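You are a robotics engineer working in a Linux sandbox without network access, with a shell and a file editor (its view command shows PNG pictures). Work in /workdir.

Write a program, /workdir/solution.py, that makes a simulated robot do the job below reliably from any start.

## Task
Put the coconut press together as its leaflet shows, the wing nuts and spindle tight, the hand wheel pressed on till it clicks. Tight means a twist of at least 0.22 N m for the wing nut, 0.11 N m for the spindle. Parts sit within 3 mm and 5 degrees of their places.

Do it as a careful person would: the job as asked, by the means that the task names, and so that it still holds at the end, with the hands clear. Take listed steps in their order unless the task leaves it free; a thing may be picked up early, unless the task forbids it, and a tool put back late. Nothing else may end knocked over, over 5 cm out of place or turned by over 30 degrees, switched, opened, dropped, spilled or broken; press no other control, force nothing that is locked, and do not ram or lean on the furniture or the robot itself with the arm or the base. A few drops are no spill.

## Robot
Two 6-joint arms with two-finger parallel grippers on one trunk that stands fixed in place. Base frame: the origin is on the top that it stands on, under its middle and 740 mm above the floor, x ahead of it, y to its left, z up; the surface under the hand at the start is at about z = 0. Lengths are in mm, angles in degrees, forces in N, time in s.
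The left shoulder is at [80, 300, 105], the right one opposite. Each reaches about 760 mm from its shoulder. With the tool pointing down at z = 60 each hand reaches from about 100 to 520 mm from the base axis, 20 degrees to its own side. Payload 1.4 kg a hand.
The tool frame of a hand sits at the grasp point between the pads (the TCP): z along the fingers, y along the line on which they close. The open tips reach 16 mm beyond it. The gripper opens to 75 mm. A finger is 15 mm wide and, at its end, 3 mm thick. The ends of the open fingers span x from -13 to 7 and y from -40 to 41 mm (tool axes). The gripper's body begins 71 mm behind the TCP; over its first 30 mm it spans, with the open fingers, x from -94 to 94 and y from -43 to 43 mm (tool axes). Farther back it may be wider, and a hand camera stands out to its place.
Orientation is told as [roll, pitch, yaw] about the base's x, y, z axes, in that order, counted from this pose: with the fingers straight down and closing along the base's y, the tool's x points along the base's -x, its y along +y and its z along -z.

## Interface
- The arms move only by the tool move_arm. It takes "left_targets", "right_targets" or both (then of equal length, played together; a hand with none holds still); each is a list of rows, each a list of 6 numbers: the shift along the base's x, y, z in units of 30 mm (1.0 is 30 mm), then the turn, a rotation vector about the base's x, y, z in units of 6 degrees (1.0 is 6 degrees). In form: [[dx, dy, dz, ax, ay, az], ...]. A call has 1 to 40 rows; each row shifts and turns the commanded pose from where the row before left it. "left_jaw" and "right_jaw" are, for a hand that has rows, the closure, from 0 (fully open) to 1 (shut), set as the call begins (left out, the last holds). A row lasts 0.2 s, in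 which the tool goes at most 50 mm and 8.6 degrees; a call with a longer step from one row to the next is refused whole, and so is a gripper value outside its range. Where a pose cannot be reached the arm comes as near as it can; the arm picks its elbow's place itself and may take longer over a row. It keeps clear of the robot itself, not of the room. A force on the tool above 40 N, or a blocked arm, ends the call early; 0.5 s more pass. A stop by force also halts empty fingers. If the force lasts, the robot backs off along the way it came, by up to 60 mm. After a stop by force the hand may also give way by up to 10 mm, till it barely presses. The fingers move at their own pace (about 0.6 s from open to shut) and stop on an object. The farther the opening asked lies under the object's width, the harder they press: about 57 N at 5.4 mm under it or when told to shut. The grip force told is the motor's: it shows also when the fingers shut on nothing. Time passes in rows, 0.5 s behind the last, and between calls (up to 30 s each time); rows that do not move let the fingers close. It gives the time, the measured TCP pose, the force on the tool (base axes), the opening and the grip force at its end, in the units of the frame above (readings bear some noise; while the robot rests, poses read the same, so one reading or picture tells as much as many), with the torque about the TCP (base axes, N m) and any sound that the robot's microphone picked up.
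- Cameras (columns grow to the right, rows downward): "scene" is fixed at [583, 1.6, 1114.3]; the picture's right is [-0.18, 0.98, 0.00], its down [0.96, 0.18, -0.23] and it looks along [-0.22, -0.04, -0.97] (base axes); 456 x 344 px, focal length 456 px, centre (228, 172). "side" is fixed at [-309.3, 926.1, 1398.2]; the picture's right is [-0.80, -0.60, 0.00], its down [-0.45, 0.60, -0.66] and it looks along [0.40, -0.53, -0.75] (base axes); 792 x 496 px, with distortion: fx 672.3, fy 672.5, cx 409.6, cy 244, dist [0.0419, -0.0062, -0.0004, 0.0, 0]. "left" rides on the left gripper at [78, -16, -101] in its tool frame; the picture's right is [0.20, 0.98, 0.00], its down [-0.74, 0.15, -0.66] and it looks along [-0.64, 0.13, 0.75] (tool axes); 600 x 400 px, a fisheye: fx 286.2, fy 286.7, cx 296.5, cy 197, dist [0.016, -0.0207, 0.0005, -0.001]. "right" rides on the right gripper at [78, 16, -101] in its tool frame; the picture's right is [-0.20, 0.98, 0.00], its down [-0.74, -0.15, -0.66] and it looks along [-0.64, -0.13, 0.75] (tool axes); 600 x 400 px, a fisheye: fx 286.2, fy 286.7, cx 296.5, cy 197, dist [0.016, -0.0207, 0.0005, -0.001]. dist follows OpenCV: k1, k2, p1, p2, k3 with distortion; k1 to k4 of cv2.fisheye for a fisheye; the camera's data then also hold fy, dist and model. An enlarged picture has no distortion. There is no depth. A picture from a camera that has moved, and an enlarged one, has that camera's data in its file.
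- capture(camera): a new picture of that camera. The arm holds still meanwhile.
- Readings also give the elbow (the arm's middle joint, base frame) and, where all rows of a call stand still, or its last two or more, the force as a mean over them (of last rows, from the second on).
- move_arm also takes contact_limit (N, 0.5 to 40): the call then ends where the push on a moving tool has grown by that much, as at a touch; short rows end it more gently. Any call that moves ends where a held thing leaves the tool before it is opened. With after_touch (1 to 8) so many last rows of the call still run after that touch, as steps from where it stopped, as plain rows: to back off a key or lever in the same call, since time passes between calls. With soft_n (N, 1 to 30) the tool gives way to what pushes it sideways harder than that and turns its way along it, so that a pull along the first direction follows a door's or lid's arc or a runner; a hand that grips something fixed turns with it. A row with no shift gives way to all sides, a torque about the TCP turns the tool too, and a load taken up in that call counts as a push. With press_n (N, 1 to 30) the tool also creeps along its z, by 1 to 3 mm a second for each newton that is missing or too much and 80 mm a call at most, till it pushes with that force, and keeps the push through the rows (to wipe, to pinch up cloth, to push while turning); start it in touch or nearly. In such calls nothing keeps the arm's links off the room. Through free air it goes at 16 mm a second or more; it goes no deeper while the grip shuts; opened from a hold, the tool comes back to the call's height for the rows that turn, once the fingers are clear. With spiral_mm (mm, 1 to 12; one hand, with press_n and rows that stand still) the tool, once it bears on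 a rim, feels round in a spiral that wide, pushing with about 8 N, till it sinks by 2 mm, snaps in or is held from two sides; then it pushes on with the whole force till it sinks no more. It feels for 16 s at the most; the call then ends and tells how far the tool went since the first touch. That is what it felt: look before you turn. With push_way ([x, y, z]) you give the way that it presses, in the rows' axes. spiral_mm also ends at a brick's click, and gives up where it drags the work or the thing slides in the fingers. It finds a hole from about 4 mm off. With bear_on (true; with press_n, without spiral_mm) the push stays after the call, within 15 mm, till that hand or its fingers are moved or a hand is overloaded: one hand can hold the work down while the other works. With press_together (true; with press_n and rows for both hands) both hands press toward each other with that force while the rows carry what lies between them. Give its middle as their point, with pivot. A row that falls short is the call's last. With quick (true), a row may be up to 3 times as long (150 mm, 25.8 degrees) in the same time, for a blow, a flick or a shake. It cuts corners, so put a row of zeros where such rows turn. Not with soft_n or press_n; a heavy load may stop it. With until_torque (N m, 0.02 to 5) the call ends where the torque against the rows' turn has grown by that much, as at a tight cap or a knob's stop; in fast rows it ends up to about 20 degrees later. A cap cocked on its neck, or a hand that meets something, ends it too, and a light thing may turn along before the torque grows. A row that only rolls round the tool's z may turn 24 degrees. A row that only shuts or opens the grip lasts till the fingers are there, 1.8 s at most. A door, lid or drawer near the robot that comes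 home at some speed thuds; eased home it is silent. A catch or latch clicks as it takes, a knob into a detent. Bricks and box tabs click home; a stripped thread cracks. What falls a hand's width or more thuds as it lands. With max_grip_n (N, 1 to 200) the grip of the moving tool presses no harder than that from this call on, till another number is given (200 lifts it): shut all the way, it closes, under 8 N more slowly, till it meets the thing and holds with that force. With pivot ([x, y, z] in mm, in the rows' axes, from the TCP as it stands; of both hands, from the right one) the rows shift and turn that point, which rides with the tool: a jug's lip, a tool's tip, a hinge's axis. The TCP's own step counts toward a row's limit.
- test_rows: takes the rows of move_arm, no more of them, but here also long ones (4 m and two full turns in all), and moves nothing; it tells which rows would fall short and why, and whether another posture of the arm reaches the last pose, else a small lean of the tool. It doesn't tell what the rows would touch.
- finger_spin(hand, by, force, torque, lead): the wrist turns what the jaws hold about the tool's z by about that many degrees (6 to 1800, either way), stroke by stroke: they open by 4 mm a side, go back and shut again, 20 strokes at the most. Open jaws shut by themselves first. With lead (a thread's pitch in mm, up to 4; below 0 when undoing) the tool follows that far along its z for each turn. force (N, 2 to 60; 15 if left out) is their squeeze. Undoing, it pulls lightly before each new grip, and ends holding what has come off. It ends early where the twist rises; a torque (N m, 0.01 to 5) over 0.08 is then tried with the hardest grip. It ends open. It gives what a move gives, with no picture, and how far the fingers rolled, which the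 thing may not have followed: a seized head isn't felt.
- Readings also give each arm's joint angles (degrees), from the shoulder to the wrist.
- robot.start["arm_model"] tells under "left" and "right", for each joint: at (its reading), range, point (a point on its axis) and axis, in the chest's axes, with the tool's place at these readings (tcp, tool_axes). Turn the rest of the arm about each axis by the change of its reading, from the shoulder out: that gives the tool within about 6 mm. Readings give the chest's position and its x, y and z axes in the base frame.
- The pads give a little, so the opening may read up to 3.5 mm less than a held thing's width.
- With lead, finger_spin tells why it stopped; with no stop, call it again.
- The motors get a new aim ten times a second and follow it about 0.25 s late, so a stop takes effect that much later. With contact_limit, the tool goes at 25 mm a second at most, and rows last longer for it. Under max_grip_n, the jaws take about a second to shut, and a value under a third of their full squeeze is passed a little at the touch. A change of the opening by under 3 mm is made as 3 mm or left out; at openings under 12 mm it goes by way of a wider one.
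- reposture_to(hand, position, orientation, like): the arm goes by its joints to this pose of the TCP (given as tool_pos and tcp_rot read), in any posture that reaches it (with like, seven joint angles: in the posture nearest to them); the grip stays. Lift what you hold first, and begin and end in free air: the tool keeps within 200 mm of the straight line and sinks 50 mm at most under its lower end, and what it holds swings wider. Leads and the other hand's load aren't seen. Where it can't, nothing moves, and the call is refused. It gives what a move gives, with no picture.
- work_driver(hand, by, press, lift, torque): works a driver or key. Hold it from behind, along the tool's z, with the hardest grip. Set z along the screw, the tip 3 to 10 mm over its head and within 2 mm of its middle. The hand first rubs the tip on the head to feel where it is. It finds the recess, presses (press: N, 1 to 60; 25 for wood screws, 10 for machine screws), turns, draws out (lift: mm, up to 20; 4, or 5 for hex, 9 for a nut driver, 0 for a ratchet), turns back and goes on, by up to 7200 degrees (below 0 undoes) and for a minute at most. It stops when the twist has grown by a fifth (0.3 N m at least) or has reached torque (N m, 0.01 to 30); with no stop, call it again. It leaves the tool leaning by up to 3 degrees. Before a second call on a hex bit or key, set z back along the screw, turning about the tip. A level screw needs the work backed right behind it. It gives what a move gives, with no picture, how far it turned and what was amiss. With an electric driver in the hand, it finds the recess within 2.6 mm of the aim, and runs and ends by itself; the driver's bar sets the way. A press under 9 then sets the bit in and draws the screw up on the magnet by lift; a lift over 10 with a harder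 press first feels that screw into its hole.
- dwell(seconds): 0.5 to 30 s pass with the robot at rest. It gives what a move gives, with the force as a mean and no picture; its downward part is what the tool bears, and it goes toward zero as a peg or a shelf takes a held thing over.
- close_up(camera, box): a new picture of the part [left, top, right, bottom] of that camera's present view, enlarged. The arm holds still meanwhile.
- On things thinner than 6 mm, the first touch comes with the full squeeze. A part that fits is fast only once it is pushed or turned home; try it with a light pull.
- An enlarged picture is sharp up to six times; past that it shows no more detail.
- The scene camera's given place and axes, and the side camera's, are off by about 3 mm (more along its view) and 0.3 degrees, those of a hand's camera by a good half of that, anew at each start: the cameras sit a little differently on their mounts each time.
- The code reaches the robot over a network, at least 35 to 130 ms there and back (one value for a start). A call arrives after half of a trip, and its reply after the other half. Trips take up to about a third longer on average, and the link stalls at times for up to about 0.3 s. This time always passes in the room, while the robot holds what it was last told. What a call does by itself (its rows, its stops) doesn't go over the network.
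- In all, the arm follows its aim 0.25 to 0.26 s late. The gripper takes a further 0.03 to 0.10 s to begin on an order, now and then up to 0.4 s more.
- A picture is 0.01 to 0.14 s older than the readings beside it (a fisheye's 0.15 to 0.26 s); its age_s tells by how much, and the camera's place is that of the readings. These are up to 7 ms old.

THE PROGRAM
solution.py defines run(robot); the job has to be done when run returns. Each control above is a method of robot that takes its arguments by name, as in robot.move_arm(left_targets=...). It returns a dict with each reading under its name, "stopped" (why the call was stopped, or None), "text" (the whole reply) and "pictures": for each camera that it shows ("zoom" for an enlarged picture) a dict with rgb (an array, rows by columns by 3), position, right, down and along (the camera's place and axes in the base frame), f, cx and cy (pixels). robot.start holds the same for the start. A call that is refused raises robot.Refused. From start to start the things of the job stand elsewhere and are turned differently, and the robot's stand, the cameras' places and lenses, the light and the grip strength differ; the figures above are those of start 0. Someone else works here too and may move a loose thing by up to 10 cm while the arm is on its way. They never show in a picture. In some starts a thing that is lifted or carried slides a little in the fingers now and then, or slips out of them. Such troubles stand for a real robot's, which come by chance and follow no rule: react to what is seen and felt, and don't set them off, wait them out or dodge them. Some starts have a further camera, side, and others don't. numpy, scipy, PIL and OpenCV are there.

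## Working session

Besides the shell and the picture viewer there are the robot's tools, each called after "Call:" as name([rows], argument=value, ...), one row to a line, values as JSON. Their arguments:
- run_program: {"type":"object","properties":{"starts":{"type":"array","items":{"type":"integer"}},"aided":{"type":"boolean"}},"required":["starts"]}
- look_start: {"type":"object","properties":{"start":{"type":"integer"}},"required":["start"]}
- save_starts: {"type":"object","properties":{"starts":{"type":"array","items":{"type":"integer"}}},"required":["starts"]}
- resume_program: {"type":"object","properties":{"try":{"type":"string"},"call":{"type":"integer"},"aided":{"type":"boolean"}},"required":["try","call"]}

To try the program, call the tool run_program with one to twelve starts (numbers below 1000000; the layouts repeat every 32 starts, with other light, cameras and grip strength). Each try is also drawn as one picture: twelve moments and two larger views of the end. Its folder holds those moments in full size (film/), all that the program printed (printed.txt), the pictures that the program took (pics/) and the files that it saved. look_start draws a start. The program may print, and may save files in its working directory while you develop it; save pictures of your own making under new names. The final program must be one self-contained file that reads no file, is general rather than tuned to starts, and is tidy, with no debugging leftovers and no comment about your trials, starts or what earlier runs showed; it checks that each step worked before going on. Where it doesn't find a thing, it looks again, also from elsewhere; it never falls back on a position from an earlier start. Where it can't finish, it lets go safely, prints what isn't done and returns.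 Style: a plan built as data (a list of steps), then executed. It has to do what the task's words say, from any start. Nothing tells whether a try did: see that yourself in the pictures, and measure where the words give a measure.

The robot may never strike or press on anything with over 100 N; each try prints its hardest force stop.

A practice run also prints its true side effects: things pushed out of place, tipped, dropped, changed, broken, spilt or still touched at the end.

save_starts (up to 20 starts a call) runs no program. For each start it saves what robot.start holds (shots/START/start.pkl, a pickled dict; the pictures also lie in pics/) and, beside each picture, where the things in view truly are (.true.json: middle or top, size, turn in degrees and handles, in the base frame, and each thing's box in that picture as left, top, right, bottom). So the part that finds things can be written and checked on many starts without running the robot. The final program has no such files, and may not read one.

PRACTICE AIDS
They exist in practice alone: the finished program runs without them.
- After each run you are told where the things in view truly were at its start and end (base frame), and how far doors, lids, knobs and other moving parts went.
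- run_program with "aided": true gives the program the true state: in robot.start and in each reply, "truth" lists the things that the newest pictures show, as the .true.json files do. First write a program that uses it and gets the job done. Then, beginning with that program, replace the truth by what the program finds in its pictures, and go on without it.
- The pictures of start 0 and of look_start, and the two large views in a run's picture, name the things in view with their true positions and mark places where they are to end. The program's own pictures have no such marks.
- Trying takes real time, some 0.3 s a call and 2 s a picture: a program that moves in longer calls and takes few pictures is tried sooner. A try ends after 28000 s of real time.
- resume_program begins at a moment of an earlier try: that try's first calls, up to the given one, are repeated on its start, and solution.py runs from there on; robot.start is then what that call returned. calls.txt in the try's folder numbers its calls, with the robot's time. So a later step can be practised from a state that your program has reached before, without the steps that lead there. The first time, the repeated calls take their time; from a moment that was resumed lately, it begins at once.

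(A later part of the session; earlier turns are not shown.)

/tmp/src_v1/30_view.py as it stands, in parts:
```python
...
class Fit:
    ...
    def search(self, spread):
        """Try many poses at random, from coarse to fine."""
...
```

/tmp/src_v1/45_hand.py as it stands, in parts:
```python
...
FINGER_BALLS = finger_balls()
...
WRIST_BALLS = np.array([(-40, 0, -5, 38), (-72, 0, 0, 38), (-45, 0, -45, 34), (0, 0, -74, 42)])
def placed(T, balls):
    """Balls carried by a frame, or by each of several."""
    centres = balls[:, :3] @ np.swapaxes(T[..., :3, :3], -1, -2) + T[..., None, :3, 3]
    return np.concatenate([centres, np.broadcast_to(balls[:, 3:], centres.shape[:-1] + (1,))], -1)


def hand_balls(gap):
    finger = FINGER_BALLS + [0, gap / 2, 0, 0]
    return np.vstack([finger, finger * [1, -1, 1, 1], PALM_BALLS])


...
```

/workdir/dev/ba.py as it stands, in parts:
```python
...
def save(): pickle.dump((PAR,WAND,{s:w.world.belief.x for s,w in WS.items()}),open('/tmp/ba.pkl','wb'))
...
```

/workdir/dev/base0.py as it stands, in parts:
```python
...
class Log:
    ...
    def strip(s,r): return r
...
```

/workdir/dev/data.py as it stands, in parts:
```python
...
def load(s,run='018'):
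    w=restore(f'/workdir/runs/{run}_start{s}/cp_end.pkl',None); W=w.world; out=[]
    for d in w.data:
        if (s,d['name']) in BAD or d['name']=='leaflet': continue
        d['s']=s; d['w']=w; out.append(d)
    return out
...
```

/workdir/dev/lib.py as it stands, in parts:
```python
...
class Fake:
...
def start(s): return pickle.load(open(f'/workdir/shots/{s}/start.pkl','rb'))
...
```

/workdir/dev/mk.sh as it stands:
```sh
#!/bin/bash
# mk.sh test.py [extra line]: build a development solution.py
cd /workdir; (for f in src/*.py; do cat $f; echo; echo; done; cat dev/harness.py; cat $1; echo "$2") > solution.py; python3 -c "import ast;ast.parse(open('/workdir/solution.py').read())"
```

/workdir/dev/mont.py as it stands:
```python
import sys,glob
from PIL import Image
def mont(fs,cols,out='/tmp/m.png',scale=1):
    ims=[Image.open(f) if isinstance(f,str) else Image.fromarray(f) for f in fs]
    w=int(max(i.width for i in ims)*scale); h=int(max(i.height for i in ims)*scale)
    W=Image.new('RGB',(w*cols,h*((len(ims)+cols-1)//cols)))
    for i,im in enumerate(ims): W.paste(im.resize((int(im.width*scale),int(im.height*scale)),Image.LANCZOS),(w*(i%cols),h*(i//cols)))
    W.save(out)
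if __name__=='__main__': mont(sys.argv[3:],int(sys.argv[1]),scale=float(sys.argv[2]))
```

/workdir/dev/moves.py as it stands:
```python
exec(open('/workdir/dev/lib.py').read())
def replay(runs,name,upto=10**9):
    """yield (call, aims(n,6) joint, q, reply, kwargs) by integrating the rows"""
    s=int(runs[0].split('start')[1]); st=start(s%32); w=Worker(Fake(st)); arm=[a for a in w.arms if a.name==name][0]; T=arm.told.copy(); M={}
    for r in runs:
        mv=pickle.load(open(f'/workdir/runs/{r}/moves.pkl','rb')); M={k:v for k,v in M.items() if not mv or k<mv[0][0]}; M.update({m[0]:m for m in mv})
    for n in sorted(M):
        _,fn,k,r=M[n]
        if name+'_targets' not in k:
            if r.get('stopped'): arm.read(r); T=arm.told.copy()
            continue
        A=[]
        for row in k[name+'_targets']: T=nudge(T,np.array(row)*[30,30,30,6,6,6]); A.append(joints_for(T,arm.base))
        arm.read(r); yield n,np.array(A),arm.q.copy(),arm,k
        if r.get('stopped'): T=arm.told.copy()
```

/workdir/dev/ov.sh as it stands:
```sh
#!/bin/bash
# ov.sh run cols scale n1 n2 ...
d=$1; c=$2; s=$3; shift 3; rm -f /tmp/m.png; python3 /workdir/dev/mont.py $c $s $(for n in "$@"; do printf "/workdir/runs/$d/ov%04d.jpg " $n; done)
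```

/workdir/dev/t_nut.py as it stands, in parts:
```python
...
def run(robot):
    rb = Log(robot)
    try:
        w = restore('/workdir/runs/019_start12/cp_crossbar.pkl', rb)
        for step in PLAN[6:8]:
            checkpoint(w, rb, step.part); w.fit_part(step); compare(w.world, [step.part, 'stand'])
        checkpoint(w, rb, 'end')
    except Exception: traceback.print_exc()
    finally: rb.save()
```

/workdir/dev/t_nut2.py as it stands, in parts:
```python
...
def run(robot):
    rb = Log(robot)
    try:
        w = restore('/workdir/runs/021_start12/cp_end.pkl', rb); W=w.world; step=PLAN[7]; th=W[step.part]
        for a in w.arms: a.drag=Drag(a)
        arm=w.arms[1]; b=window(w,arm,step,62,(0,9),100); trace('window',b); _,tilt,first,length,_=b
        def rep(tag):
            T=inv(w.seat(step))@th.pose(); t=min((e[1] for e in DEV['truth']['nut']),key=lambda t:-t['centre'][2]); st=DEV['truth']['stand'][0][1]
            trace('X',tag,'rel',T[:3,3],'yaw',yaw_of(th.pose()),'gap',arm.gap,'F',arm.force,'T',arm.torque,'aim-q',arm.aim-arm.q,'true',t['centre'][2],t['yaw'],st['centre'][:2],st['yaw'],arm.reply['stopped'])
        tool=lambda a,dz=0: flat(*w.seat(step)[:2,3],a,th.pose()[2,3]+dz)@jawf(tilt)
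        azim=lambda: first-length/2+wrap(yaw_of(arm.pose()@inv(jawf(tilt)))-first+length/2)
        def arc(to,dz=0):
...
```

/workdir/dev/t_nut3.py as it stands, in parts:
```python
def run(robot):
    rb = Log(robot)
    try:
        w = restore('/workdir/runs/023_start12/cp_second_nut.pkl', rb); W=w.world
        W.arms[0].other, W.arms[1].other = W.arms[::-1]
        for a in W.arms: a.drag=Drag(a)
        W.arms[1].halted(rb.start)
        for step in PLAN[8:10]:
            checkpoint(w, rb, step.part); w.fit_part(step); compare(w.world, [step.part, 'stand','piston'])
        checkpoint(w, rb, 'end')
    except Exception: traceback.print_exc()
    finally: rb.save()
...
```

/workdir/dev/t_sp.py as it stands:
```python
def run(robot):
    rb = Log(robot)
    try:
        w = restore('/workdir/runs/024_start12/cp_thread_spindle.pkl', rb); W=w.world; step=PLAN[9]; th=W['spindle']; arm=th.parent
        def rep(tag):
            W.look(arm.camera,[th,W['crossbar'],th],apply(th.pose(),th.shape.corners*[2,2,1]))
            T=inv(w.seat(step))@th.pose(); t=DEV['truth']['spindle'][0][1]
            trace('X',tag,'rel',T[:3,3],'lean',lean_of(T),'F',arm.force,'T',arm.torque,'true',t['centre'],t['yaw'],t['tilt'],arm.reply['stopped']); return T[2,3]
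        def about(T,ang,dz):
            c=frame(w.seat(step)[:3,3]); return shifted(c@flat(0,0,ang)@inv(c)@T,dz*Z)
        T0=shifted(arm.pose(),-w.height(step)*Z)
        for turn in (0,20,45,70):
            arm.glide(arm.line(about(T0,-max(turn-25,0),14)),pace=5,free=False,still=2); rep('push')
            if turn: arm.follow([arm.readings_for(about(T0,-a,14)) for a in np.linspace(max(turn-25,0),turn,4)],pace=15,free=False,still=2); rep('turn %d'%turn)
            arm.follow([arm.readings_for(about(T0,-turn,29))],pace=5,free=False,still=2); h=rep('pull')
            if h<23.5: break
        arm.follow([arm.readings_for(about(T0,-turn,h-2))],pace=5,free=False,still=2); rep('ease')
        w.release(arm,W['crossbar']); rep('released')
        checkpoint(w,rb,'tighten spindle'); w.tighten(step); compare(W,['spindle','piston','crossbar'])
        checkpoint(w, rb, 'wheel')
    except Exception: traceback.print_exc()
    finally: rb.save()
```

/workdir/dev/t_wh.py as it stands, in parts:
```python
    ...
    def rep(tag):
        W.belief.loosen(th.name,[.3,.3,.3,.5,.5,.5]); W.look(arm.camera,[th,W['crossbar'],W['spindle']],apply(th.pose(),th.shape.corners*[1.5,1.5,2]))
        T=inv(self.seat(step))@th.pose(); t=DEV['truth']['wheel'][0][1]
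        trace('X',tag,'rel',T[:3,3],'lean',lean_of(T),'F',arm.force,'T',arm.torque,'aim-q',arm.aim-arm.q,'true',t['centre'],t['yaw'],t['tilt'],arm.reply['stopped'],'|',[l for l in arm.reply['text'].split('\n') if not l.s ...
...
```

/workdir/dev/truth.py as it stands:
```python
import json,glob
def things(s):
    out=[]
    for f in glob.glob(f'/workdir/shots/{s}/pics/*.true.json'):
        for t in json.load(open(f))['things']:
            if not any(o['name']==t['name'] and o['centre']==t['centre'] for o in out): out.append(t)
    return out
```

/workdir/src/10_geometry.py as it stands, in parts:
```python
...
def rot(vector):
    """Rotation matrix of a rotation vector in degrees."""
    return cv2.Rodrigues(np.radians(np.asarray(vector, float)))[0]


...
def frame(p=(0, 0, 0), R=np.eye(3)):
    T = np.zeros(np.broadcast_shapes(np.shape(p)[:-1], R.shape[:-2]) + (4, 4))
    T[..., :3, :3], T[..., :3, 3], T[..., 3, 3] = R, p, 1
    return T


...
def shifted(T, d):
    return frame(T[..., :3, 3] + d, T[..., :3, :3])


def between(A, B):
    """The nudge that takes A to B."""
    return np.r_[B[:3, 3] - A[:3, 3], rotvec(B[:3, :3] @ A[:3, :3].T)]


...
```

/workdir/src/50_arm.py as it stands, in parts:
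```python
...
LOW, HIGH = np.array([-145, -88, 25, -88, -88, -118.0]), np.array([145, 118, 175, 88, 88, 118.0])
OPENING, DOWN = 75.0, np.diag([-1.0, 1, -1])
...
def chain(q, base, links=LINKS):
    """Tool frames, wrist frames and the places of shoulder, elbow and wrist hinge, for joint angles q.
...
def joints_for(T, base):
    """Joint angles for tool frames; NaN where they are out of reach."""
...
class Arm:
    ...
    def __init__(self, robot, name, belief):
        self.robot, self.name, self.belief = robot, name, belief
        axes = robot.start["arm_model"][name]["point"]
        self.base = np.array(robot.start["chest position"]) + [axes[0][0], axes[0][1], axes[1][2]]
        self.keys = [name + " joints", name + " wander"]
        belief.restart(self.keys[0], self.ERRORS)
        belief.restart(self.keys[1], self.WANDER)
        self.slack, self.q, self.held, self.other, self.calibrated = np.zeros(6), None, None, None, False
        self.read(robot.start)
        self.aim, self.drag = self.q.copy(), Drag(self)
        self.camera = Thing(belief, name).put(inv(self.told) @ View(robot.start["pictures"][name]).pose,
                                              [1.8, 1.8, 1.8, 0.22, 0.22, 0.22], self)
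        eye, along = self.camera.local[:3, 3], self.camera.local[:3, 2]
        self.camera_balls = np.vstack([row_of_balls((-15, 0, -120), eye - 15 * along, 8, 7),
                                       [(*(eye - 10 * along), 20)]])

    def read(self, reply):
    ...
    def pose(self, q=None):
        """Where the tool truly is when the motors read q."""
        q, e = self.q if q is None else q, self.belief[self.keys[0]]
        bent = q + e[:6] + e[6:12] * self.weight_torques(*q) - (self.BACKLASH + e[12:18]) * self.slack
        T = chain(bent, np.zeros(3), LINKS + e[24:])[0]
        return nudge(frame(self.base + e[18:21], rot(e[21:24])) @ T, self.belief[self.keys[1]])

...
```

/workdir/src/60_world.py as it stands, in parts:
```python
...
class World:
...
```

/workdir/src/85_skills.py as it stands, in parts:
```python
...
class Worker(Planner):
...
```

Call:
resume_program(try="025_start12", call=880, aided=true)

```text
start 12: the program ran to its end; ended at 1557 s after 35 calls; force stops 0; side effects: none; picture: runs/026_start12/film.png
truly, at the start (base frame, mm): press stand middle [238.0, 5.0, 91.0], turned -3.0 degrees; drip pan middle [269.0, 226.0, 10.0], turned -102.0 degrees; sieve disc middle [230.0, 384.0, 11.0], turned -109.0 degrees; pulp bag middle [505.0, 365.0, 33.0], turned -60.0 degrees; press cylinder middle [437.0, 177.0, 44.0], turned -81.0 degrees; piston middle [169.0, -189.0, 23.0], turned -147.0 degrees; crossbar middle [545.0, -327.0, 11.0], turned 44.0 degrees; enamel beaker middle [376.0, -223.0, 19.0], turned 37.0 degrees; wing nut middle [375.0, -309.0, 12.0], turned 103.0 degrees; wing nut middle [284.0, -222.0, 12.0], turned -120.0 degrees; spindle middle [394.0, -411.0, 12.0], turned 131.0 degrees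; hand wheel middle [185.0, -314.0, 13.0], turned 179.0 degrees; spindle block middle [260.0, -310.0, 14.0], turned 90.0 degrees; locking peg middle [460.0, 525.0, 46.0], turned 90.0 degrees; cross divider middle [290.0, 516.0, 35.0], turned 0.0 degrees; locking peg middle [460.0, 575.0, 46.0], turned 90.0 degrees
truly, at the end (base frame, mm): press stand middle [238.0, 5.0, 91.0], turned -3.0 degrees; drip pan middle [239.0, 14.0, 62.0], turned -3.0 degrees; press cylinder middle [241.0, 31.0, 100.0], turned -173.0 degrees; piston middle [241.0, 31.0, 130.0], turned -134.0 degrees; crossbar middle [239.0, 32.0, 167.0], turned -3.0 degrees; enamel beaker middle [233.0, -72.0, 27.0], turned 94.0 degrees; wing nut middle [149.0, 37.0, 180.0], turned -61.0 degrees; wing nut middle [329.0, 27.0, 180.0], turned -110.0 degrees; spindle middle [239.0, 32.0, 193.0], turned -94.0 degrees; hand wheel middle [205.0, -320.0, 18.0], turned 163.0 degrees; spindle block middle [263.0, -311.0, 14.0], turned 90.0 degrees; cross divider middle [290.0, 516.0, 35.0], turned 0.0 degrees; end wall middle [290.0, 558.0, 35.0], turned 0.0 degrees; cross divider middle [290.0, 600.0, 35.0], turned 0.0 degrees; cross divider middle [290.0, 642.0, 35.0], turned 0.0 degrees; locking peg middle [460.0, 525.0, 46.0], turned 90.0 degrees
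cp wheel 896; Traceback (most recent call last):
  File "solution.py", line 2097, in run
    checkpoint(w, rb, 'wheel'); w.fit_part(PLAN[10]); compare(W,['spindle','wheel'])
                                ~~~~~~~~~~^^^^^^^^^^
  File "solution.py", line 1846, in fit_part
    self.carry_out(step, choice)
    ~~~~~~~~~~~~~~^^^^^^^^^^^^^^
  File "solution.py", line 1836, in carry_out
    getattr(self, step.finish)(choice.arm, step, self.bring(choice.arm, step, choice.way))
                                                 ~~~~~~~~~~^^^^^^^^^^^^^^^^^^^^^^^^^^^^^^
  File "solution.py", line 1779, in bring
    self.go(arm, tool(step.gates[0] + 22))
    ~~~~~~~^^^^^^^^^^^^^^^^^^^^^^^^^^^^^^^
  File "solution.py", line 1540, in go
    self.drive(arm, joints_for(goal, arm.base), arm.readings_for(goal), **options)
    ~~~~~~~~~~^^^^^^^^^^^^^^^^^^^^^^^^^^^^^^^^^^^^^^^^^^^^^^^^^^^^^^^^^^^^^^^^^^^^
  File "solution.py", line 1537, in drive
    arm.glide(path if last is None else path[:-1] + [last], **options)
    ~~~~~~~~~^^^^^^^^^^^^^^^^^^^^^^^^^^^^^^^^^^^^^^^^^^^^^^^^^^^^^^^^^
  File "solution.py", line 1055, in glide
    raise Trouble("the arm was stopped: " + self.reply["stopped"])
<run_path>.Trouble: the arm was stopped: stopped in row 3 (right hand): the held thing left the tool; the commanded pose is now the measured one
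{'move_arm': (25, 40), 'capture': (2, 2), 'close_up': (8, 6)} real 475 cpu 2 sim 1556.8
```

```bash
cd /workdir; grep -v -e ' around ' -e examine -e ' settle [01]' runs/026_start12/trace.txt | cut -c1-200; dev/ov.sh 026_start12 3 0.9 $(grep 'look right wheel' runs/026_start12/trace.txt | sed 's/.*ov0*//'); python3 -c "
import pickle
m=pickle.load(open('/workdir/runs/026_start12/moves.pkl','rb'))
for x in m[-4:]: print(x[0],x[3]['right_finger_gap'],x[3]['right_grip_force'],{k:v for k,v in x[3].items() if not k.startswith(('left','right','chest','truth','text'))})"
```

```text
880 1503 swing right 2.07 45.00 115.00 110.00
883 1505 look right crossbar 0.97 557 [0.19 0.21 0.12 0.07 0.04 0.08] 4.60 ov0005
883 1505 look right spindle 0.80 232 [-0.09 -0.06 0.08 -0.51 -4.08 0.33] 1.67 ov0006
886 1510 look right crossbar 0.99 571 [-0.35 0.06 -0.44 -0.01 -0.04 0.12] 3.08 ov0007
886 1510 look right spindle 0.88 212 [-0.02 -0.14 0.25 0.02 0.56 -0.09] 4.19 ov0008
887 1513 stopped stopped in row 6 (right hand): the torque grew by the amount asked; the commanded pose is now the measured one
887 1513 stroke spindle -0.23 -4.13 115.59 -14.94 26.40 [-4.10 -1.90 0.20] -0.05 True
890 1516 look right crossbar 0.99 569 [-0.12 -0.00 -0.54 0.16 -0.00 0.12] 2.81 ov0009
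890 1516 look right spindle 0.89 215 [-0.06 0.12 -0.21 0.95 6.87 -0.59] 2.47 ov0010
893 1520 twist 112.44 113.44 0.51 27.00 [6.22 4.09 5.28] [-0.18 0.17 0.45]
893 1520 stroke spindle -0.36 -12.07 115.44 -2.00 27.00 [6.22 4.09 5.28] 0.51 True
895 1521 look right crossbar 0.99 567 [0.03 0.16 0.29 0.06 -0.02 0.06] 1.03 ov0011
895 1521 look right spindle 0.90 214 [0.12 0.05 -0.18 0.59 3.73 -0.25] 4.49 ov0012
896 1524 cmp spindle [236.34 30.45 193.52] err [-2.66 -1.55 0.52] yaw -8.38 -94.00 lean 0.27 0 at 896
896 1524 CHECKPOINT wheel 896
896 1524 choose wheel right 1.33 48.50 30.00
900 1534 look right wheel 1.00 181 [-1.22 -0.07 -0.88 0.06 0.48 -0.31] 30.89 ov0015
902 1537 look right wheel 0.98 197 [1.45 -0.14 0.27 -0.06 -0.40 0.38] 15.09 ov0016
905 1541 settle 3 [-1.71 -10.24 -2.95 -2.27 -1.86 -7.90]
907 1543 look right wheel 0.89 199 [2.91 0.46 0.94 0.03 0.86 -0.45] 47.14 ov0017
911 1551 settle 4 [0.79 -8.18 0.40 -1.51 -4.41 -7.87]
912 1553 gripped wheel 51.00 55.40
914 1555 look right wheel 0.90 170 [-1.33 0.14 -1.79 -0.43 2.81 -4.13] 14.30 ov0018
914 1555 hold wheel 51.00 54.80 [1.04 -1.12 -1.05 0.68 -0.32 -4.82]
915 1557 stopped stopped in row 3 (right hand): the held thing left the tool; the commanded pose is now the measured one
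911 67.0 0.1 {'stopped': None, 'time': 1550.6}
912 51.0 55.4 {'stopped': None, 'time': 1552.7}
913 51.0 54.8 {'stopped': None, 'time': 1554.7}
915 0.0 32.3 {'stopped': 'stopped in row 3 (right hand): the held thing left the tool; the commanded pose is now the measured one', 'time': 1556.8, 'stopped in row 3 (right hand)': 'the held thing left the tool; the commanded pose is now the measured one'}
```

View /tmp/m.png

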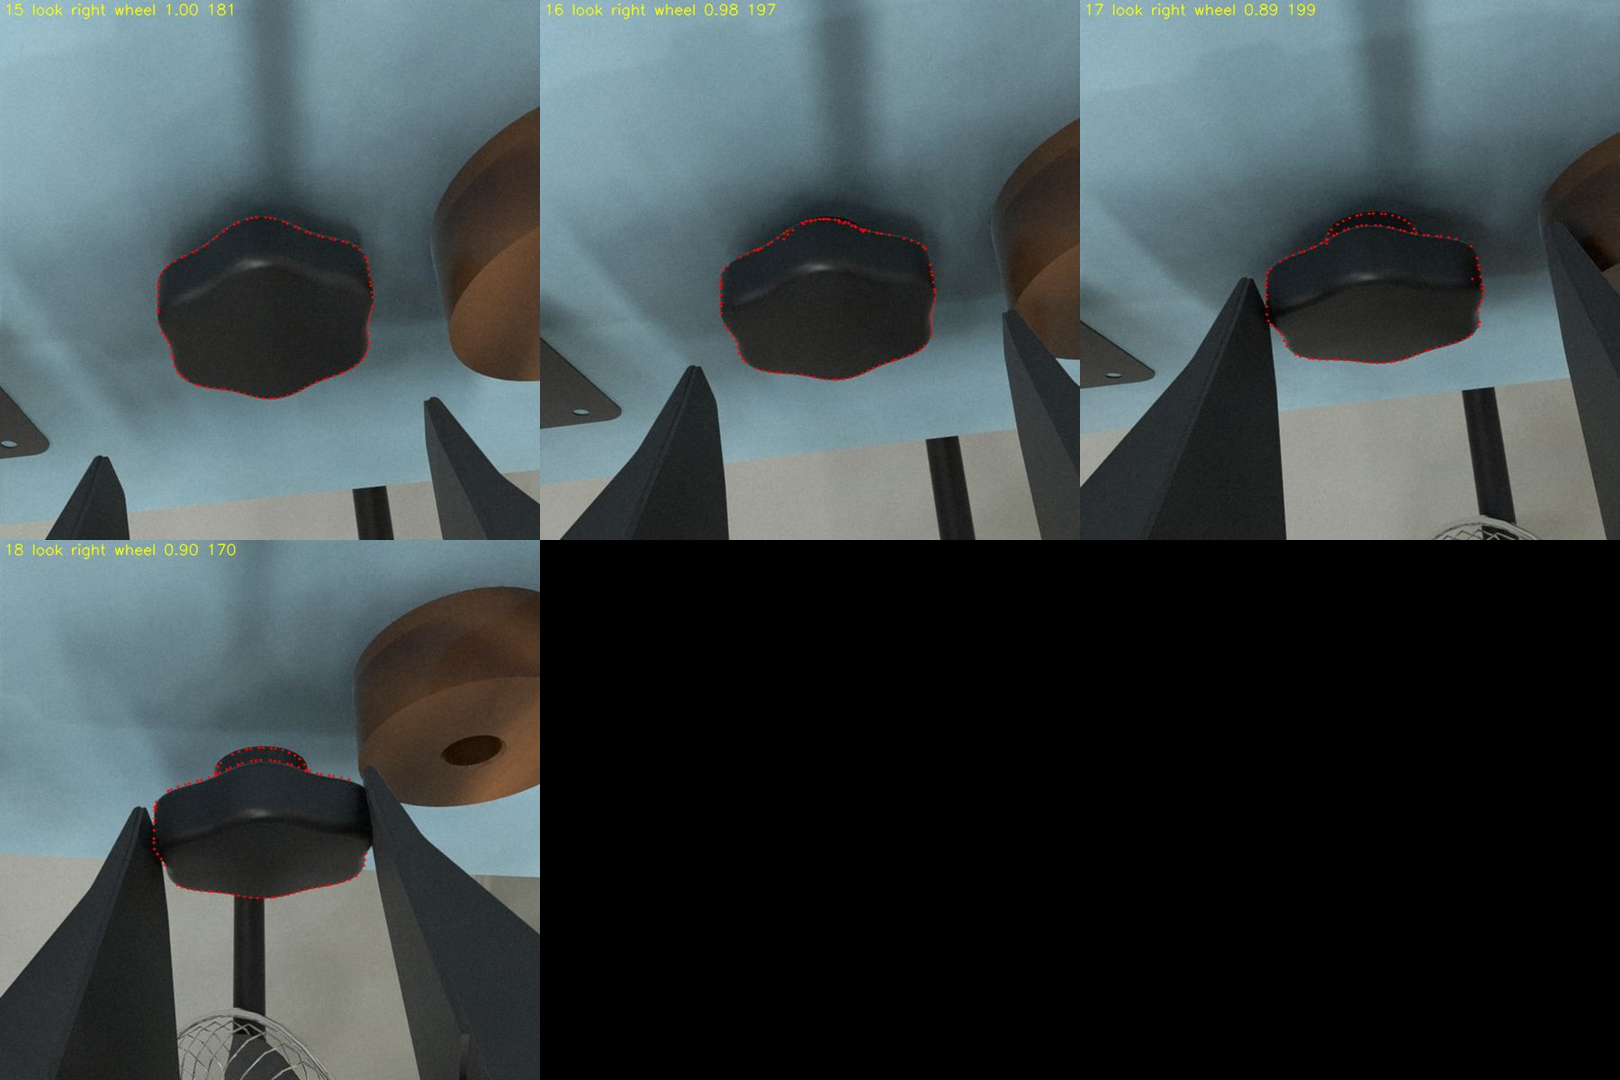

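```bash
cd /workdir; cat > /tmp/f.py <<'E'
exec(open('/workdir/dev/moves.py').read())
for n,A,q,arm,k in replay(['019_start12','021_start12','022_start12','023_start12','024_start12','025_start12','026_start12'],'right'):
    if n>886: print(n,len(A),'q',q,'aim-q',A[-1]-q,'cart',between(arm.told,chain(A[-1],arm.base)[0]),arm.force, [l for l in arm.reply['text'].split('\n') if not l.startswith(('left','right','chest','time'))])
print(arm.robot.start['arm_model']['right'])
E
python3 /tmp/f.py | cut -c1-330
```

```text
887 23 q [ 50.18  -1.38  91.21  53.98 -35.81 -37.35] aim-q [ 25.46  11.8  -15.62  20.4   76.81 105.85] cart [ -6.98  10.75  -4.94  -1.26   6.76 -97.93] [-4.1 -1.9  0.2] ['stopped in row 6 (right hand): the torque grew by the amount asked; the commanded pose is now the measured one']
888 1 q [ 50.16  -1.41  91.25  54.13 -35.8  -38.12] aim-q [ 0.02  0.03 -0.04 -0.15 -0.01  0.76] cart [-0.3   0.5   0.4   0.02  0.47 -0.47] [-4.38 -2.55 -4.99] []
889 6 q [ 48.21   7.68  78.94  70.5  -43.57 -57.  ] aim-q [-0.51  0.43 -0.08 -0.48 -0.43  0.52] cart [ 3.51  0.96 -0.99  0.19  0.56 -0.69] [-6.7 -3.  -5.9] []
891 3 q [ 48.15   7.99  78.32  70.4  -42.06 -56.81] aim-q [-0.43  0.13  0.54 -2.58  1.45  2.19] cart [10.05  2.4  -2.49 -0.09 -0.79 -2.53] [-5.3 -4.3 -4. ] []
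892 1 q [ 48.19   7.87  78.47  70.71 -42.23 -56.67] aim-q [-0.33  0.11  0.39 -2.47  1.53  1.62] cart [ 9.96  2.79 -1.88  0.06 -1.27 -2.06] [-7.  -4.1 -0.4] []
893 6 q [ 48.1    5.77  81.35  67.35 -42.15 -53.94] aim-q [-0.24 -2.3   2.36 -3.09  1.79  3.44] cart [ 3.52 -3.43  2.34  0.28 -0.82 -3.36] [6.22 4.09 5.28] []
894 1 q [ 48.11   5.73  81.47  67.2  -42.11 -53.54] aim-q [-0.25 -1.86  1.56 -2.01  1.33  1.37] cart [ 3.26 -3.13  3.31  0.55 -1.48 -1.76] [3.7 3.2 3.1] []
896 10 q [ 48.01   9.51  67.28  78.   -42.07 -54.28] aim-q [-0.41  0.01  0.74 -0.99  1.29  0.83] cart [ 6.36 -1.37 -4.35 -0.83 -0.46 -1.53] [-7.8 -4.7 -7. ] []
897 40 q [ 19.67 -26.56 130.1   79.46  16.97  86.15] aim-q [-0.88  0.44  0.65 -0.48  1.43  2.31] cart [ 2.88 -5.71 -3.64 -1.44 -0.61 -2.99] [2.6 3.1 2.7] []
898 9 q [ 16.15 -31.27 138.43  79.64  25.26 105.4 ] aim-q [-2.26 -0.49  2.77 -0.49  3.21  7.02] cart [ -2.05 -16.57  -8.4   -3.52  -2.39  -8.04] [3.2 1.9 2.4] []
901 6 q [ 15.65 -30.88 142.96  72.74  25.44 104.83] aim-q [-1.92  0.88  2.78 -0.99  3.28  7.15] cart [ -2.31 -16.31 -10.81  -3.66  -1.56  -7.9 ] [-1.   1.7  3.5] []
903 5 q [ 15.77 -30.92 143.03  72.79  25.42 104.79] aim-q [-3.09  0.77  2.67  0.64  2.83  5.31] cart [-10.31 -18.85 -10.04  -3.69   0.79  -7.45] [-1.7  1.   1.7] []
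904 5 q [ 16.03 -30.51 142.92  72.88  25.4  103.84] aim-q [-3.23  0.28  2.9   0.73  2.91  6.35] cart [-10.42 -19.58  -9.96  -3.75   0.1   -8.48] [-0.2  0.4  1.3] []
905 5 q [ 16.26 -30.42 143.02  72.8   25.37 102.83] aim-q [-3.39  0.19  2.86  0.9   2.95  7.16] cart [-10.19 -20.09  -9.56  -3.81  -0.25  -9.34] [-1.2 -2.3  1.8] []
906 7 q [ 17.13 -28.97 146.8   66.55  25.75 104.7 ] aim-q [-3.27  0.92  3.23 -0.    3.23  7.64] cart [ -9.78 -21.48 -12.14  -4.    -0.45  -9.66] [-1.2 -1.8  3.1] []
908 5 q [ 16.4  -26.89 146.84  66.67  25.85 102.33] aim-q [-3.46  0.95  2.24  1.98  3.    7.81] cart [-13.28 -21.3   -7.18  -4.33   0.49  -9.83] [-1.6 -0.2 -1.2] []
909 5 q [ 15.53 -26.81 146.86  66.66  25.86 101.32] aim-q [-3.36  1.17  2.22  1.73  2.98  8.12] cart [-12.54 -20.54  -7.59  -4.31   0.36 -10.  ] [-1.4  1.5 -0.5] []
910 6 q [ 15.32 -26.6  146.87  66.64  25.85 100.95] aim-q [-3.51  0.94  2.21  1.65  3.    8.07] cart [-12.   -20.63  -7.18  -4.25   0.09 -10.09] [-2.3  0.3  0.6] []
911 6 q [ 14.98 -26.48 146.85  66.66  25.84 100.61] aim-q [-3.59  0.83  2.2   1.62  2.88  8.  ] cart [-12.   -20.28  -7.08  -4.11   0.04 -10.14] [-1.9  0.3 -0.7] []
912 7 q [ 15.95 -26.41 146.71  66.4   25.69  95.67] aim-q [-2.05  0.53  1.72  0.72  2.04  6.64] cart [ -6.26 -12.9   -6.02  -2.76  -0.75  -7.63] [-2.48 -3.    0.06] []
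913 7 q [ 16.19 -27.54 137.51  73.58  25.21  90.68] aim-q [-1.58 -1.61  1.6   2.97  2.52  7.14] cart [-10.83 -14.68  -1.3   -2.89  -1.04  -7.73] [ 1.2 -0.5 -4.2] []
915 33 q [ 19.35 -24.52 131.24  73.19  21.16  79.36] aim-q [ 40.52  38.04 -78.08  10.76 -28.15 -91.01] cart [ 20.08 287.24 195.89   6.37 -11.14 134.  ] [ 0.1 -0.5 -0.2] ['stopped in row 3 (right hand): the held thing left the tool; the commanded pose is now the measured one']
{'at': [0.56, 25.51, 0.0, 73.75, 81.15, 88.88, 1.11], 'range': [[-148.0, 173.0], [-88.0, 118.0], [0.0, 0.0], [2.0, 175.0], [-88.0, 88.0], [2.0, 178.0], [-118.0, 118.0]], 'point': [[60.0, -300.0, -40.9], [80.0, -299.8, 0.0], [80.0, -299.8, 0.0], [193.7, -298.7, 238.3], [445.1, -296.2, 258.1], [484.1, -295.9, 183.8], [444.4, -295.
```

```bash
cd /workdir
cat > dev/t_rows.py <<'E'
def run(robot):
    W=World(robot); rng=np.random.default_rng(int(abs(robot.start['right_tool_pos'][0])*10)); out=[]; t0=time.time()
    while time.time()-t0<150:
        arm=W.arms[rng.integers(2)]; s=1 if arm.name=='right' else -1
        r=rng.uniform(70,260); a=s*rng.uniform(-80,110); z=rng.uniform(8,70) if rng.random()<.75 else rng.uniform(70,260)
        R=rot(Z*rng.uniform(0,360))@rot(-Y*rng.uniform(-25,70))@DOWN
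        T=frame([arm.base[0]+r*np.cos(np.radians(a)),arm.base[1]+r*np.sin(np.radians(a)),z],R); q=joints_for(T,arm.base)
        if np.isnan(q).any() or min((q-LOW).min(),(HIGH-q).min())<1: continue
        up=joints_for(shifted(T,60*Z),arm.base)
        if np.isnan(up).any(): continue
        mid=np.array([up[0],10,80,70,up[4]/2,up[5]])
        P=chain(np.vstack([np.linspace(arm.q,mid,4),np.linspace(mid,q,4)[1:]]),arm.base)[0]
        rows=[(between(a,b)/[30,30,30,6,6,6]).tolist() for a,b in zip(P,P[1:])]
        try: rep=robot.test_rows(**{arm.name+'_targets':rows})
        except robot.Refused as e: rep={'text':'REFUSED '+str(e)}
        out.append((arm.name,q,{k:v for k,v in rep.items() if k!='pictures'}))
    pickle.dump(out,open('rows.pkl','wb')); print(len(out))
E
dev/mk.sh dev/t_rows.py
```

```text
(no output)
```

Call:
run_program(starts=[12,0,3])

```text
start 12: the program ran to its end; ended at 128 s after 993 calls; force stops 0; side effects: none; picture: runs/027_start12/film.png
truly, at the start (base frame, mm): press stand middle [238.0, 5.0, 91.0], turned -3.0 degrees; drip pan middle [269.0, 226.0, 10.0], turned -102.0 degrees; sieve disc middle [230.0, 384.0, 11.0], turned -109.0 degrees; pulp bag middle [505.0, 365.0, 33.0], turned -60.0 degrees; press cylinder middle [437.0, 177.0, 44.0], turned -81.0 degrees; piston middle [169.0, -189.0, 23.0], turned -147.0 degrees; crossbar middle [545.0, -327.0, 11.0], turned 44.0 degrees; enamel beaker middle [376.0, -223.0, 19.0], turned 37.0 degrees; wing nut middle [375.0, -309.0, 12.0], turned 103.0 degrees; wing nut middle [284.0, -222.0, 12.0], turned -120.0 degrees; spindle middle [394.0, -411.0, 12.0], turned 131.0 degrees; hand wheel middle [185.0, -314.0, 13.0], turned 179.0 degrees; spindle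 block middle [260.0, -310.0, 14.0], turned 90.0 degrees; locking peg middle [460.0, 525.0, 46.0], turned 90.0 degrees; cross divider middle [290.0, 516.0, 35.0], turned 0.0 degrees; locking peg middle [460.0, 575.0, 46.0], turned 90.0 degrees
truly, at the end (base frame, mm): press stand middle [238.0, 5.0, 91.0], turned -3.0 degrees; drip pan middle [269.0, 226.0, 10.0], turned -102.0 degrees; sieve disc middle [230.0, 384.0, 11.0], turned -109.0 degrees; pulp bag middle [505.0, 365.0, 33.0], turned -60.0 degrees; press cylinder middle [437.0, 177.0, 44.0], turned -81.0 degrees; piston middle [169.0, -189.0, 23.0], turned -147.0 degrees; crossbar middle [545.0, -327.0, 11.0], turned 44.0 degrees; enamel beaker middle [376.0, -223.0, 19.0], turned 37.0 degrees; wing nut middle [375.0, -309.0, 12.0], turned 103.0 degrees; wing nut middle [284.0, -222.0, 12.0], turned -120.0 degrees; spindle middle [394.0, -411.0, 12.0], turned 131.0 degrees; hand wheel middle [185.0, -314.0, 13.0], turned 179.0 degrees; spindle block middle [260.0, -310.0, 14.0], turned 90.0 degrees; locking peg middle [460.0, 525.0, 46.0], turned 90.0 degrees; cross divider middle [290.0, 516.0, 35.0], turned 0.0 degrees; locking peg middle [460.0, 575.0, 46.0], turned 90.0 degrees
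993

start 0: the program ran to its end; ended at 88 s after 1226 calls; force stops 0; side effects: none; picture: runs/027_start0/film.png
truly, at the start (base frame, mm): press stand middle [360.0, -46.0, 91.0], turned -88.0 degrees; drip pan middle [319.0, 173.0, 10.0], turned -87.0 degrees; sieve disc middle [278.0, 321.0, 11.0], turned 144.0 degrees; pulp bag middle [545.0, 313.0, 33.0], turned -112.0 degrees; press cylinder middle [477.0, 151.0, 44.0], turned -4.0 degrees; piston middle [401.0, -257.0, 23.0], turned -3.0 degrees; crossbar middle [514.0, -261.0, 11.0], turned -85.0 degrees; enamel beaker middle [322.0, -446.0, 19.0], turned 90.0 degrees; wing nut middle [418.0, -414.0, 12.0], turned -105.0 degrees; wing nut middle [588.0, -306.0, 12.0], turned -75.0 degrees; spindle middle [185.0, -444.0, 12.0], turned -134.0 degrees; hand wheel middle [173.0, -358.0, 13.0], turned -73.0 degrees; spindle block middle [310.0, -360.0, 14.0], turned 90.0 degrees; cross divider middle [340.0, 466.0, 35.0], turned 0.0 degrees; locking peg middle [510.0, 475.0, 46.0], turned 90.0 degrees; end wall middle [340.0, 508.0, 35.0], turned 0.0 degrees
truly, at the end (base frame, mm): press stand middle [360.0, -46.0, 91.0], turned -88.0 degrees; drip pan middle [319.0, 173.0, 10.0], turned -87.0 degrees; sieve disc middle [278.0, 321.0, 11.0], turned 144.0 degrees; pulp bag middle [545.0, 313.0, 33.0], turned -112.0 degrees; press cylinder middle [477.0, 151.0, 44.0], turned -4.0 degrees; piston middle [401.0, -257.0, 23.0], turned -3.0 degrees; crossbar middle [514.0, -261.0, 11.0], turned -85.0 degrees; enamel beaker middle [322.0, -446.0, 19.0], turned 90.0 degrees; wing nut middle [418.0, -414.0, 12.0], turned -105.0 degrees; wing nut middle [588.0, -306.0, 12.0],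 turned -75.0 degrees; spindle middle [185.0, -444.0, 12.0], turned -134.0 degrees; hand wheel middle [173.0, -358.0, 13.0], turned -73.0 degrees; spindle block middle [310.0, -360.0, 14.0], turned 90.0 degrees; cross divider middle [340.0, 466.0, 35.0], turned 0.0 degrees; locking peg middle [510.0, 475.0, 46.0], turned 90.0 degrees; end wall middle [340.0, 508.0, 35.0], turned 0.0 degrees
1226

start 3: the program ran to its end; ended at 95 s after 1219 calls; force stops 0; side effects: none; picture: runs/027_start3/film.png
truly, at the start (base frame, mm): press stand middle [387.0, -66.0, 91.0], turned -85.0 degrees; drip pan middle [166.0, 69.0, 10.0], turned 163.0 degrees; sieve disc middle [222.0, 350.0, 11.0], turned -30.0 degrees; pulp bag middle [395.0, 337.0, 33.0], turned -54.0 degrees; press cylinder middle [357.0, 173.0, 44.0], turned -65.0 degrees; piston middle [300.0, -255.0, 23.0], turned -90.0 degrees; crossbar middle [597.0, -394.0, 11.0], turned 96.0 degrees; enamel beaker middle [202.0, -433.0, 19.0], turned -97.0 degrees; wing nut middle [214.0, -297.0, 12.0], turned -11.0 degrees; wing nut middle [202.0, -142.0, 12.0], turned 10.0 degrees; spindle middle [475.0, -356.0, 12.0], turned -162.0 degrees; hand wheel middle [429.0, -239.0, 13.0], turned 113.0 degrees; spindle block middle [310.0, -360.0, 14.0], turned 90.0 degrees; cross divider middle [340.0, 466.0, 35.0], turned 0.0 degrees; locking peg middle [510.0, 475.0, 46.0], turned 90.0 degrees; end wall middle [340.0, 508.0, 35.0], turned 0.0 degrees
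truly, at the end (base frame, mm): press stand middle [387.0, -66.0, 91.0], turned -85.0 degrees; drip pan middle [166.0, 69.0, 10.0], turned 163.0 degrees; sieve disc middle [222.0, 350.0, 11.0], turned -30.0 degrees; pulp bag middle [395.0, 337.0, 33.0], turned -54.0 degrees; press cylinder middle [357.0, 173.0, 44.0], turned -65.0 degrees; piston middle [300.0, -255.0, 23.0], turned -90.0 degrees; crossbar middle [597.0, -394.0, 11.0], turned 96.0 degrees; enamel beaker middle [202.0, -433.0, 19.0], turned -97.0 degrees; wing nut middle [214.0, -297.0, 12.0], turned -11.0 degrees; wing nut middle [202.0, -142.0, 12.0], turned 10.0 degrees; spindle middle [475.0, -356.0, 12.0], turned -162.0 degrees; hand wheel middle [429.0, -239.0, 13.0], turned 113.0 degrees; spindle block middle [310.0, -360.0, 14.0], turned 90.0 degrees; cross divider middle [340.0, 466.0, 35.0], turned 0.0 degrees; locking peg middle [510.0, 475.0, 46.0], turned 90.0 degrees; end wall middle [340.0, 508.0, 35.0], turned 0.0 degrees
1219
```

```bash
cd /workdir; python3 - <<'E'
import pickle,re,collections
D=[x for s in (12,0,3) for x in pickle.load(open(f'runs/027_start{s}/rows.pkl','rb'))]
print(len(D), D[0][2])
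c=collections.Counter(re.sub(r'-?[\d.]+','#',x[2]['text']) for x in D)
for t,n in c.most_common(9): print(n,repr(t[:520]))
for x in D[:200]:
    if 'itself' in x[2]['text'] or 'own' in x[2]['text']: print(x[2]); break
E
```

```text
3438 {'stopped': None, 'text': 'every row is in reach', 'every row is in reach': ''}
2040 'every row is in reach'
286 "right hand would fall short: row # (row #: the arm would meet the robot's body; short by # mm and # degrees; no clear posture reaches the last pose from here; it does with the tool turned by [#, #, #] degrees about the base axes)"
252 "right hand would fall short: row # (row #: the arm would meet the robot's body; short by # mm and # degrees; no clear posture reaches the last pose from here)"
230 "left hand would fall short: row # (row #: the arm would meet the robot's body; short by # mm and # degrees; no clear posture reaches the last pose from here)"
224 "left hand would fall short: row # (row #: the arm would meet the robot's body; short by # mm and # degrees; no clear posture reaches the last pose from here; it does with the tool turned by [#, #, #] degrees about the base axes)"
61 "left hand would fall short: row #, #, #, # (row #: the arm would meet the robot's body; short by # mm and # degrees; no clear posture reaches the last pose from here)"
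52 "right hand would fall short: row #, #, #, # (row #: the arm would meet the robot's body; short by # mm and # degrees; no clear posture reaches the last pose from here)"
45 "left hand would fall short: row #, #, #, # (row #: the arm would meet the robot's body; short by # mm and # degrees; no clear posture reaches the last pose from here; it does with the tool turned by [#, #, #] degrees about the base axes)"
37 "left hand would fall short: row #, #, #, # (row #: the arm would meet the robot's body; short by # mm and # degrees; another posture of the arm reaches the last pose)"
```

```bash
cd /workdir; cat > /tmp/f.py <<'E'
exec(open('/workdir/dev/lib.py').read()); import re
rows=[]
for s in (12,0,3):
    w=Worker(Fake(start(s)))
    for name,q,r in pickle.load(open(f'runs/027_start{s}/rows.pkl','rb')):
        t=r['text']; arm=w.arms[name=='right']
        if t.startswith('every'): bad=0
        else:
            m=re.search(r'fall short: row ([\d, ]+) \(row (\d+): ([^;]*); short by ([\d.]+) mm and ([\d.]+)',t)
            if not m or m.group(1).strip()!='6' or 'body' not in m.group(3): continue
            bad=float(m.group(4))+float(m.group(5))
        T,wr,(sh,el,hi)=chain(q,arm.base)
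        rows.append((bad,q,T,wr,sh,el,hi,arm.base,arm.name,placed(T,hand_balls(75)),placed(T,arm.camera_balls),placed(wr,WRIST_BALLS)))
pickle.dump(rows,open('/tmp/rows.pkl','wb'))
bad=np.array([r[0]>0 for r in rows]); print(len(rows),bad.sum())
def seg(P,a,b):
    t=((P[:,:3]-a)@(b-a)/((b-a)@(b-a))).clip(0,1); return (np.linalg.norm(P[:,:3]-a-t[:,None]*(b-a),axis=1)-P[:,3]).min()
F=[]
for _,q,T,wr,sh,el,hi,base,name,H,C,Wb in rows:
    nf=2*len(FINGER_BALLS); f=[]
    for P in (H[:nf],H[nf:],C,Wb):
        f+=[seg(P,base*[1,1,0],base+[0,0,10]),seg(P,sh,el),seg(P,np.zeros(3),500*Z)]
    F.append(f)
F=np.array(F); names=[a+'-'+b for a in('finger','palm','cam','wrist') for b in('base','upper','mast')]
for k,n in enumerate(names): print(n,'good pct',np.percentile(F[~bad,k],[0,0.5,2,10]).round(0),'bad below good-min',(F[bad,k]<F[~bad,k].min()).sum())
np.save('/tmp/F.npy',F)
E
python3 /tmp/f.py
```

```text
3037 997
finger-base good pct [50. 62. 71. 90.] bad below good-min 382
finger-upper good pct [45. 50. 55. 76.] bad below good-min 450
finger-mast good pct [  9.  29.  54. 116.] bad below good-min 5
palm-base good pct [54. 65. 78. 99.] bad below good-min 373
palm-upper good pct [41. 53. 63. 83.] bad below good-min 381
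palm-mast good pct [ 15.  36.  60. 122.] bad below good-min 3
cam-base good pct [47. 54. 64. 84.] bad below good-min 283
cam-upper good pct [27. 38. 46. 66.] bad below good-min 214
cam-mast good pct [ 16.  45.  91. 151.] bad below good-min 3
wrist-base good pct [ 45.  68.  99. 157.] bad below good-min 2
wrist-upper good pct [ 46.  61.  86. 135.] bad below good-min 8
wrist-mast good pct [ 11.  47.  63. 134.] bad below good-min 0
```

```bash
cd /workdir; cat > /tmp/f.py <<'E'
exec(open('/workdir/dev/lib.py').read())
from scipy.optimize import least_squares
rows=pickle.load(open('/tmp/rows.pkl','rb')); F=np.load('/tmp/F.npy'); keep=F[:,2::3].min(1)>75
rows=[r for r,k in zip(rows,keep) if k]; F=F[keep]
bad=np.array([r[0]>0 for r in rows]); T=np.array([r[2] for r in rows]); SH=np.array([r[4] for r in rows]); EL=np.array([r[5] for r in rows]); B=np.array([r[7] for r in rows]); sg=np.array([1 if r[8]=='right' else -1 for r in rows])
m=np.minimum(F[:,0::3].min(1)-12,F[:,1::3].min(1))
for th in (45,50,55,60,65,70,75): print('simple',th,'bad accepted',(bad&(m>th)).sum(),'good rejected',(~bad&(m<=th)).sum())
def seg(P,a,b):
    d=(b-a)[:,None]; t=(((P-a[:,None])*d).sum(2)/(d*d).sum(2)).clip(0,1); return np.linalg.norm(P-a[:,None]-t[...,None]*d,axis=2)
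def model(p,soft=2):
    S=p[4:].reshape(-1,4); S=np.vstack([S,S[:-2]*[1,-1,1,1]])
    L=S[None,:,:3]*np.stack([sg*0+1,sg,sg*0+1],1)[:,None]; P=np.einsum('nij,nkj->nki',T[:,:3,:3],L)+T[:,None,:3,3]
    d=np.concatenate([seg(P,B*[1,1,0],B+[0,0,p[1]])-p[0],seg(P,SH,EL)-45,seg(P,SH-[0,0,1],SH+[0,0,1])-p[2]],1)-np.tile(S[:,3],3)
    lo=d.min(1); return lo-soft*np.log(np.exp(-(d-lo[:,None])/soft).sum(1)) if soft else lo
p0=np.r_[55,0,55,0, 0,38,8,8, -45,45,-35,25, -85,45,-60,20, -75,20,-88,28, -10,20,-88,28, -44,0,-130,40, 85,16,-108,25.]
def res(p): 
    d=model(p); return np.r_[np.log1p(np.exp((np.where(bad,d,-d)/2.5).clip(-30,30)))**0.75,(p-p0)/40]
p=least_squares(res,p0,max_nfev=80).x; d=model(p,0); print(p[:4],'\n',p[4:].reshape(-1,4))
for th in (0,3,6,9,12,15): print(th,'bad accepted',(bad&(d>th)).sum(),'good rejected',(~bad&(d<=th)).sum(), len(d))
E
python3 /tmp/f.py
```

```text
simple 45 bad accepted 154 good rejected 53
simple 50 bad accepted 115 good rejected 85
simple 55 bad accepted 87 good rejected 168
simple 60 bad accepted 76 good rejected 246
simple 65 bad accepted 60 good rejected 331
simple 70 bad accepted 35 good rejected 404
simple 75 bad accepted 20 good rejected 467
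[ 83.06 -74.85  55.28  -0.  ] 
 [[  61.68   60.22   42.87  -59.04]
 [ -50.34   -4.78  -72.16   54.82]
 [ -38.09  126.24 -105.25  -31.22]
 [ -81.36   13.39  -86.16   21.75]
 [  14.06   84.73  -70.45  -16.59]
 [ -49.08   10.54 -127.64   27.67]
 [  78.02   17.77 -114.92   14.42]]
0 bad accepted 82 good rejected 87 2873
3 bad accepted 57 good rejected 128 2873
6 bad accepted 32 good rejected 185 2873
9 bad accepted 24 good rejected 224 2873
12 bad accepted 16 good rejected 267 2873
15 bad accepted 9 good rejected 326 2873
```

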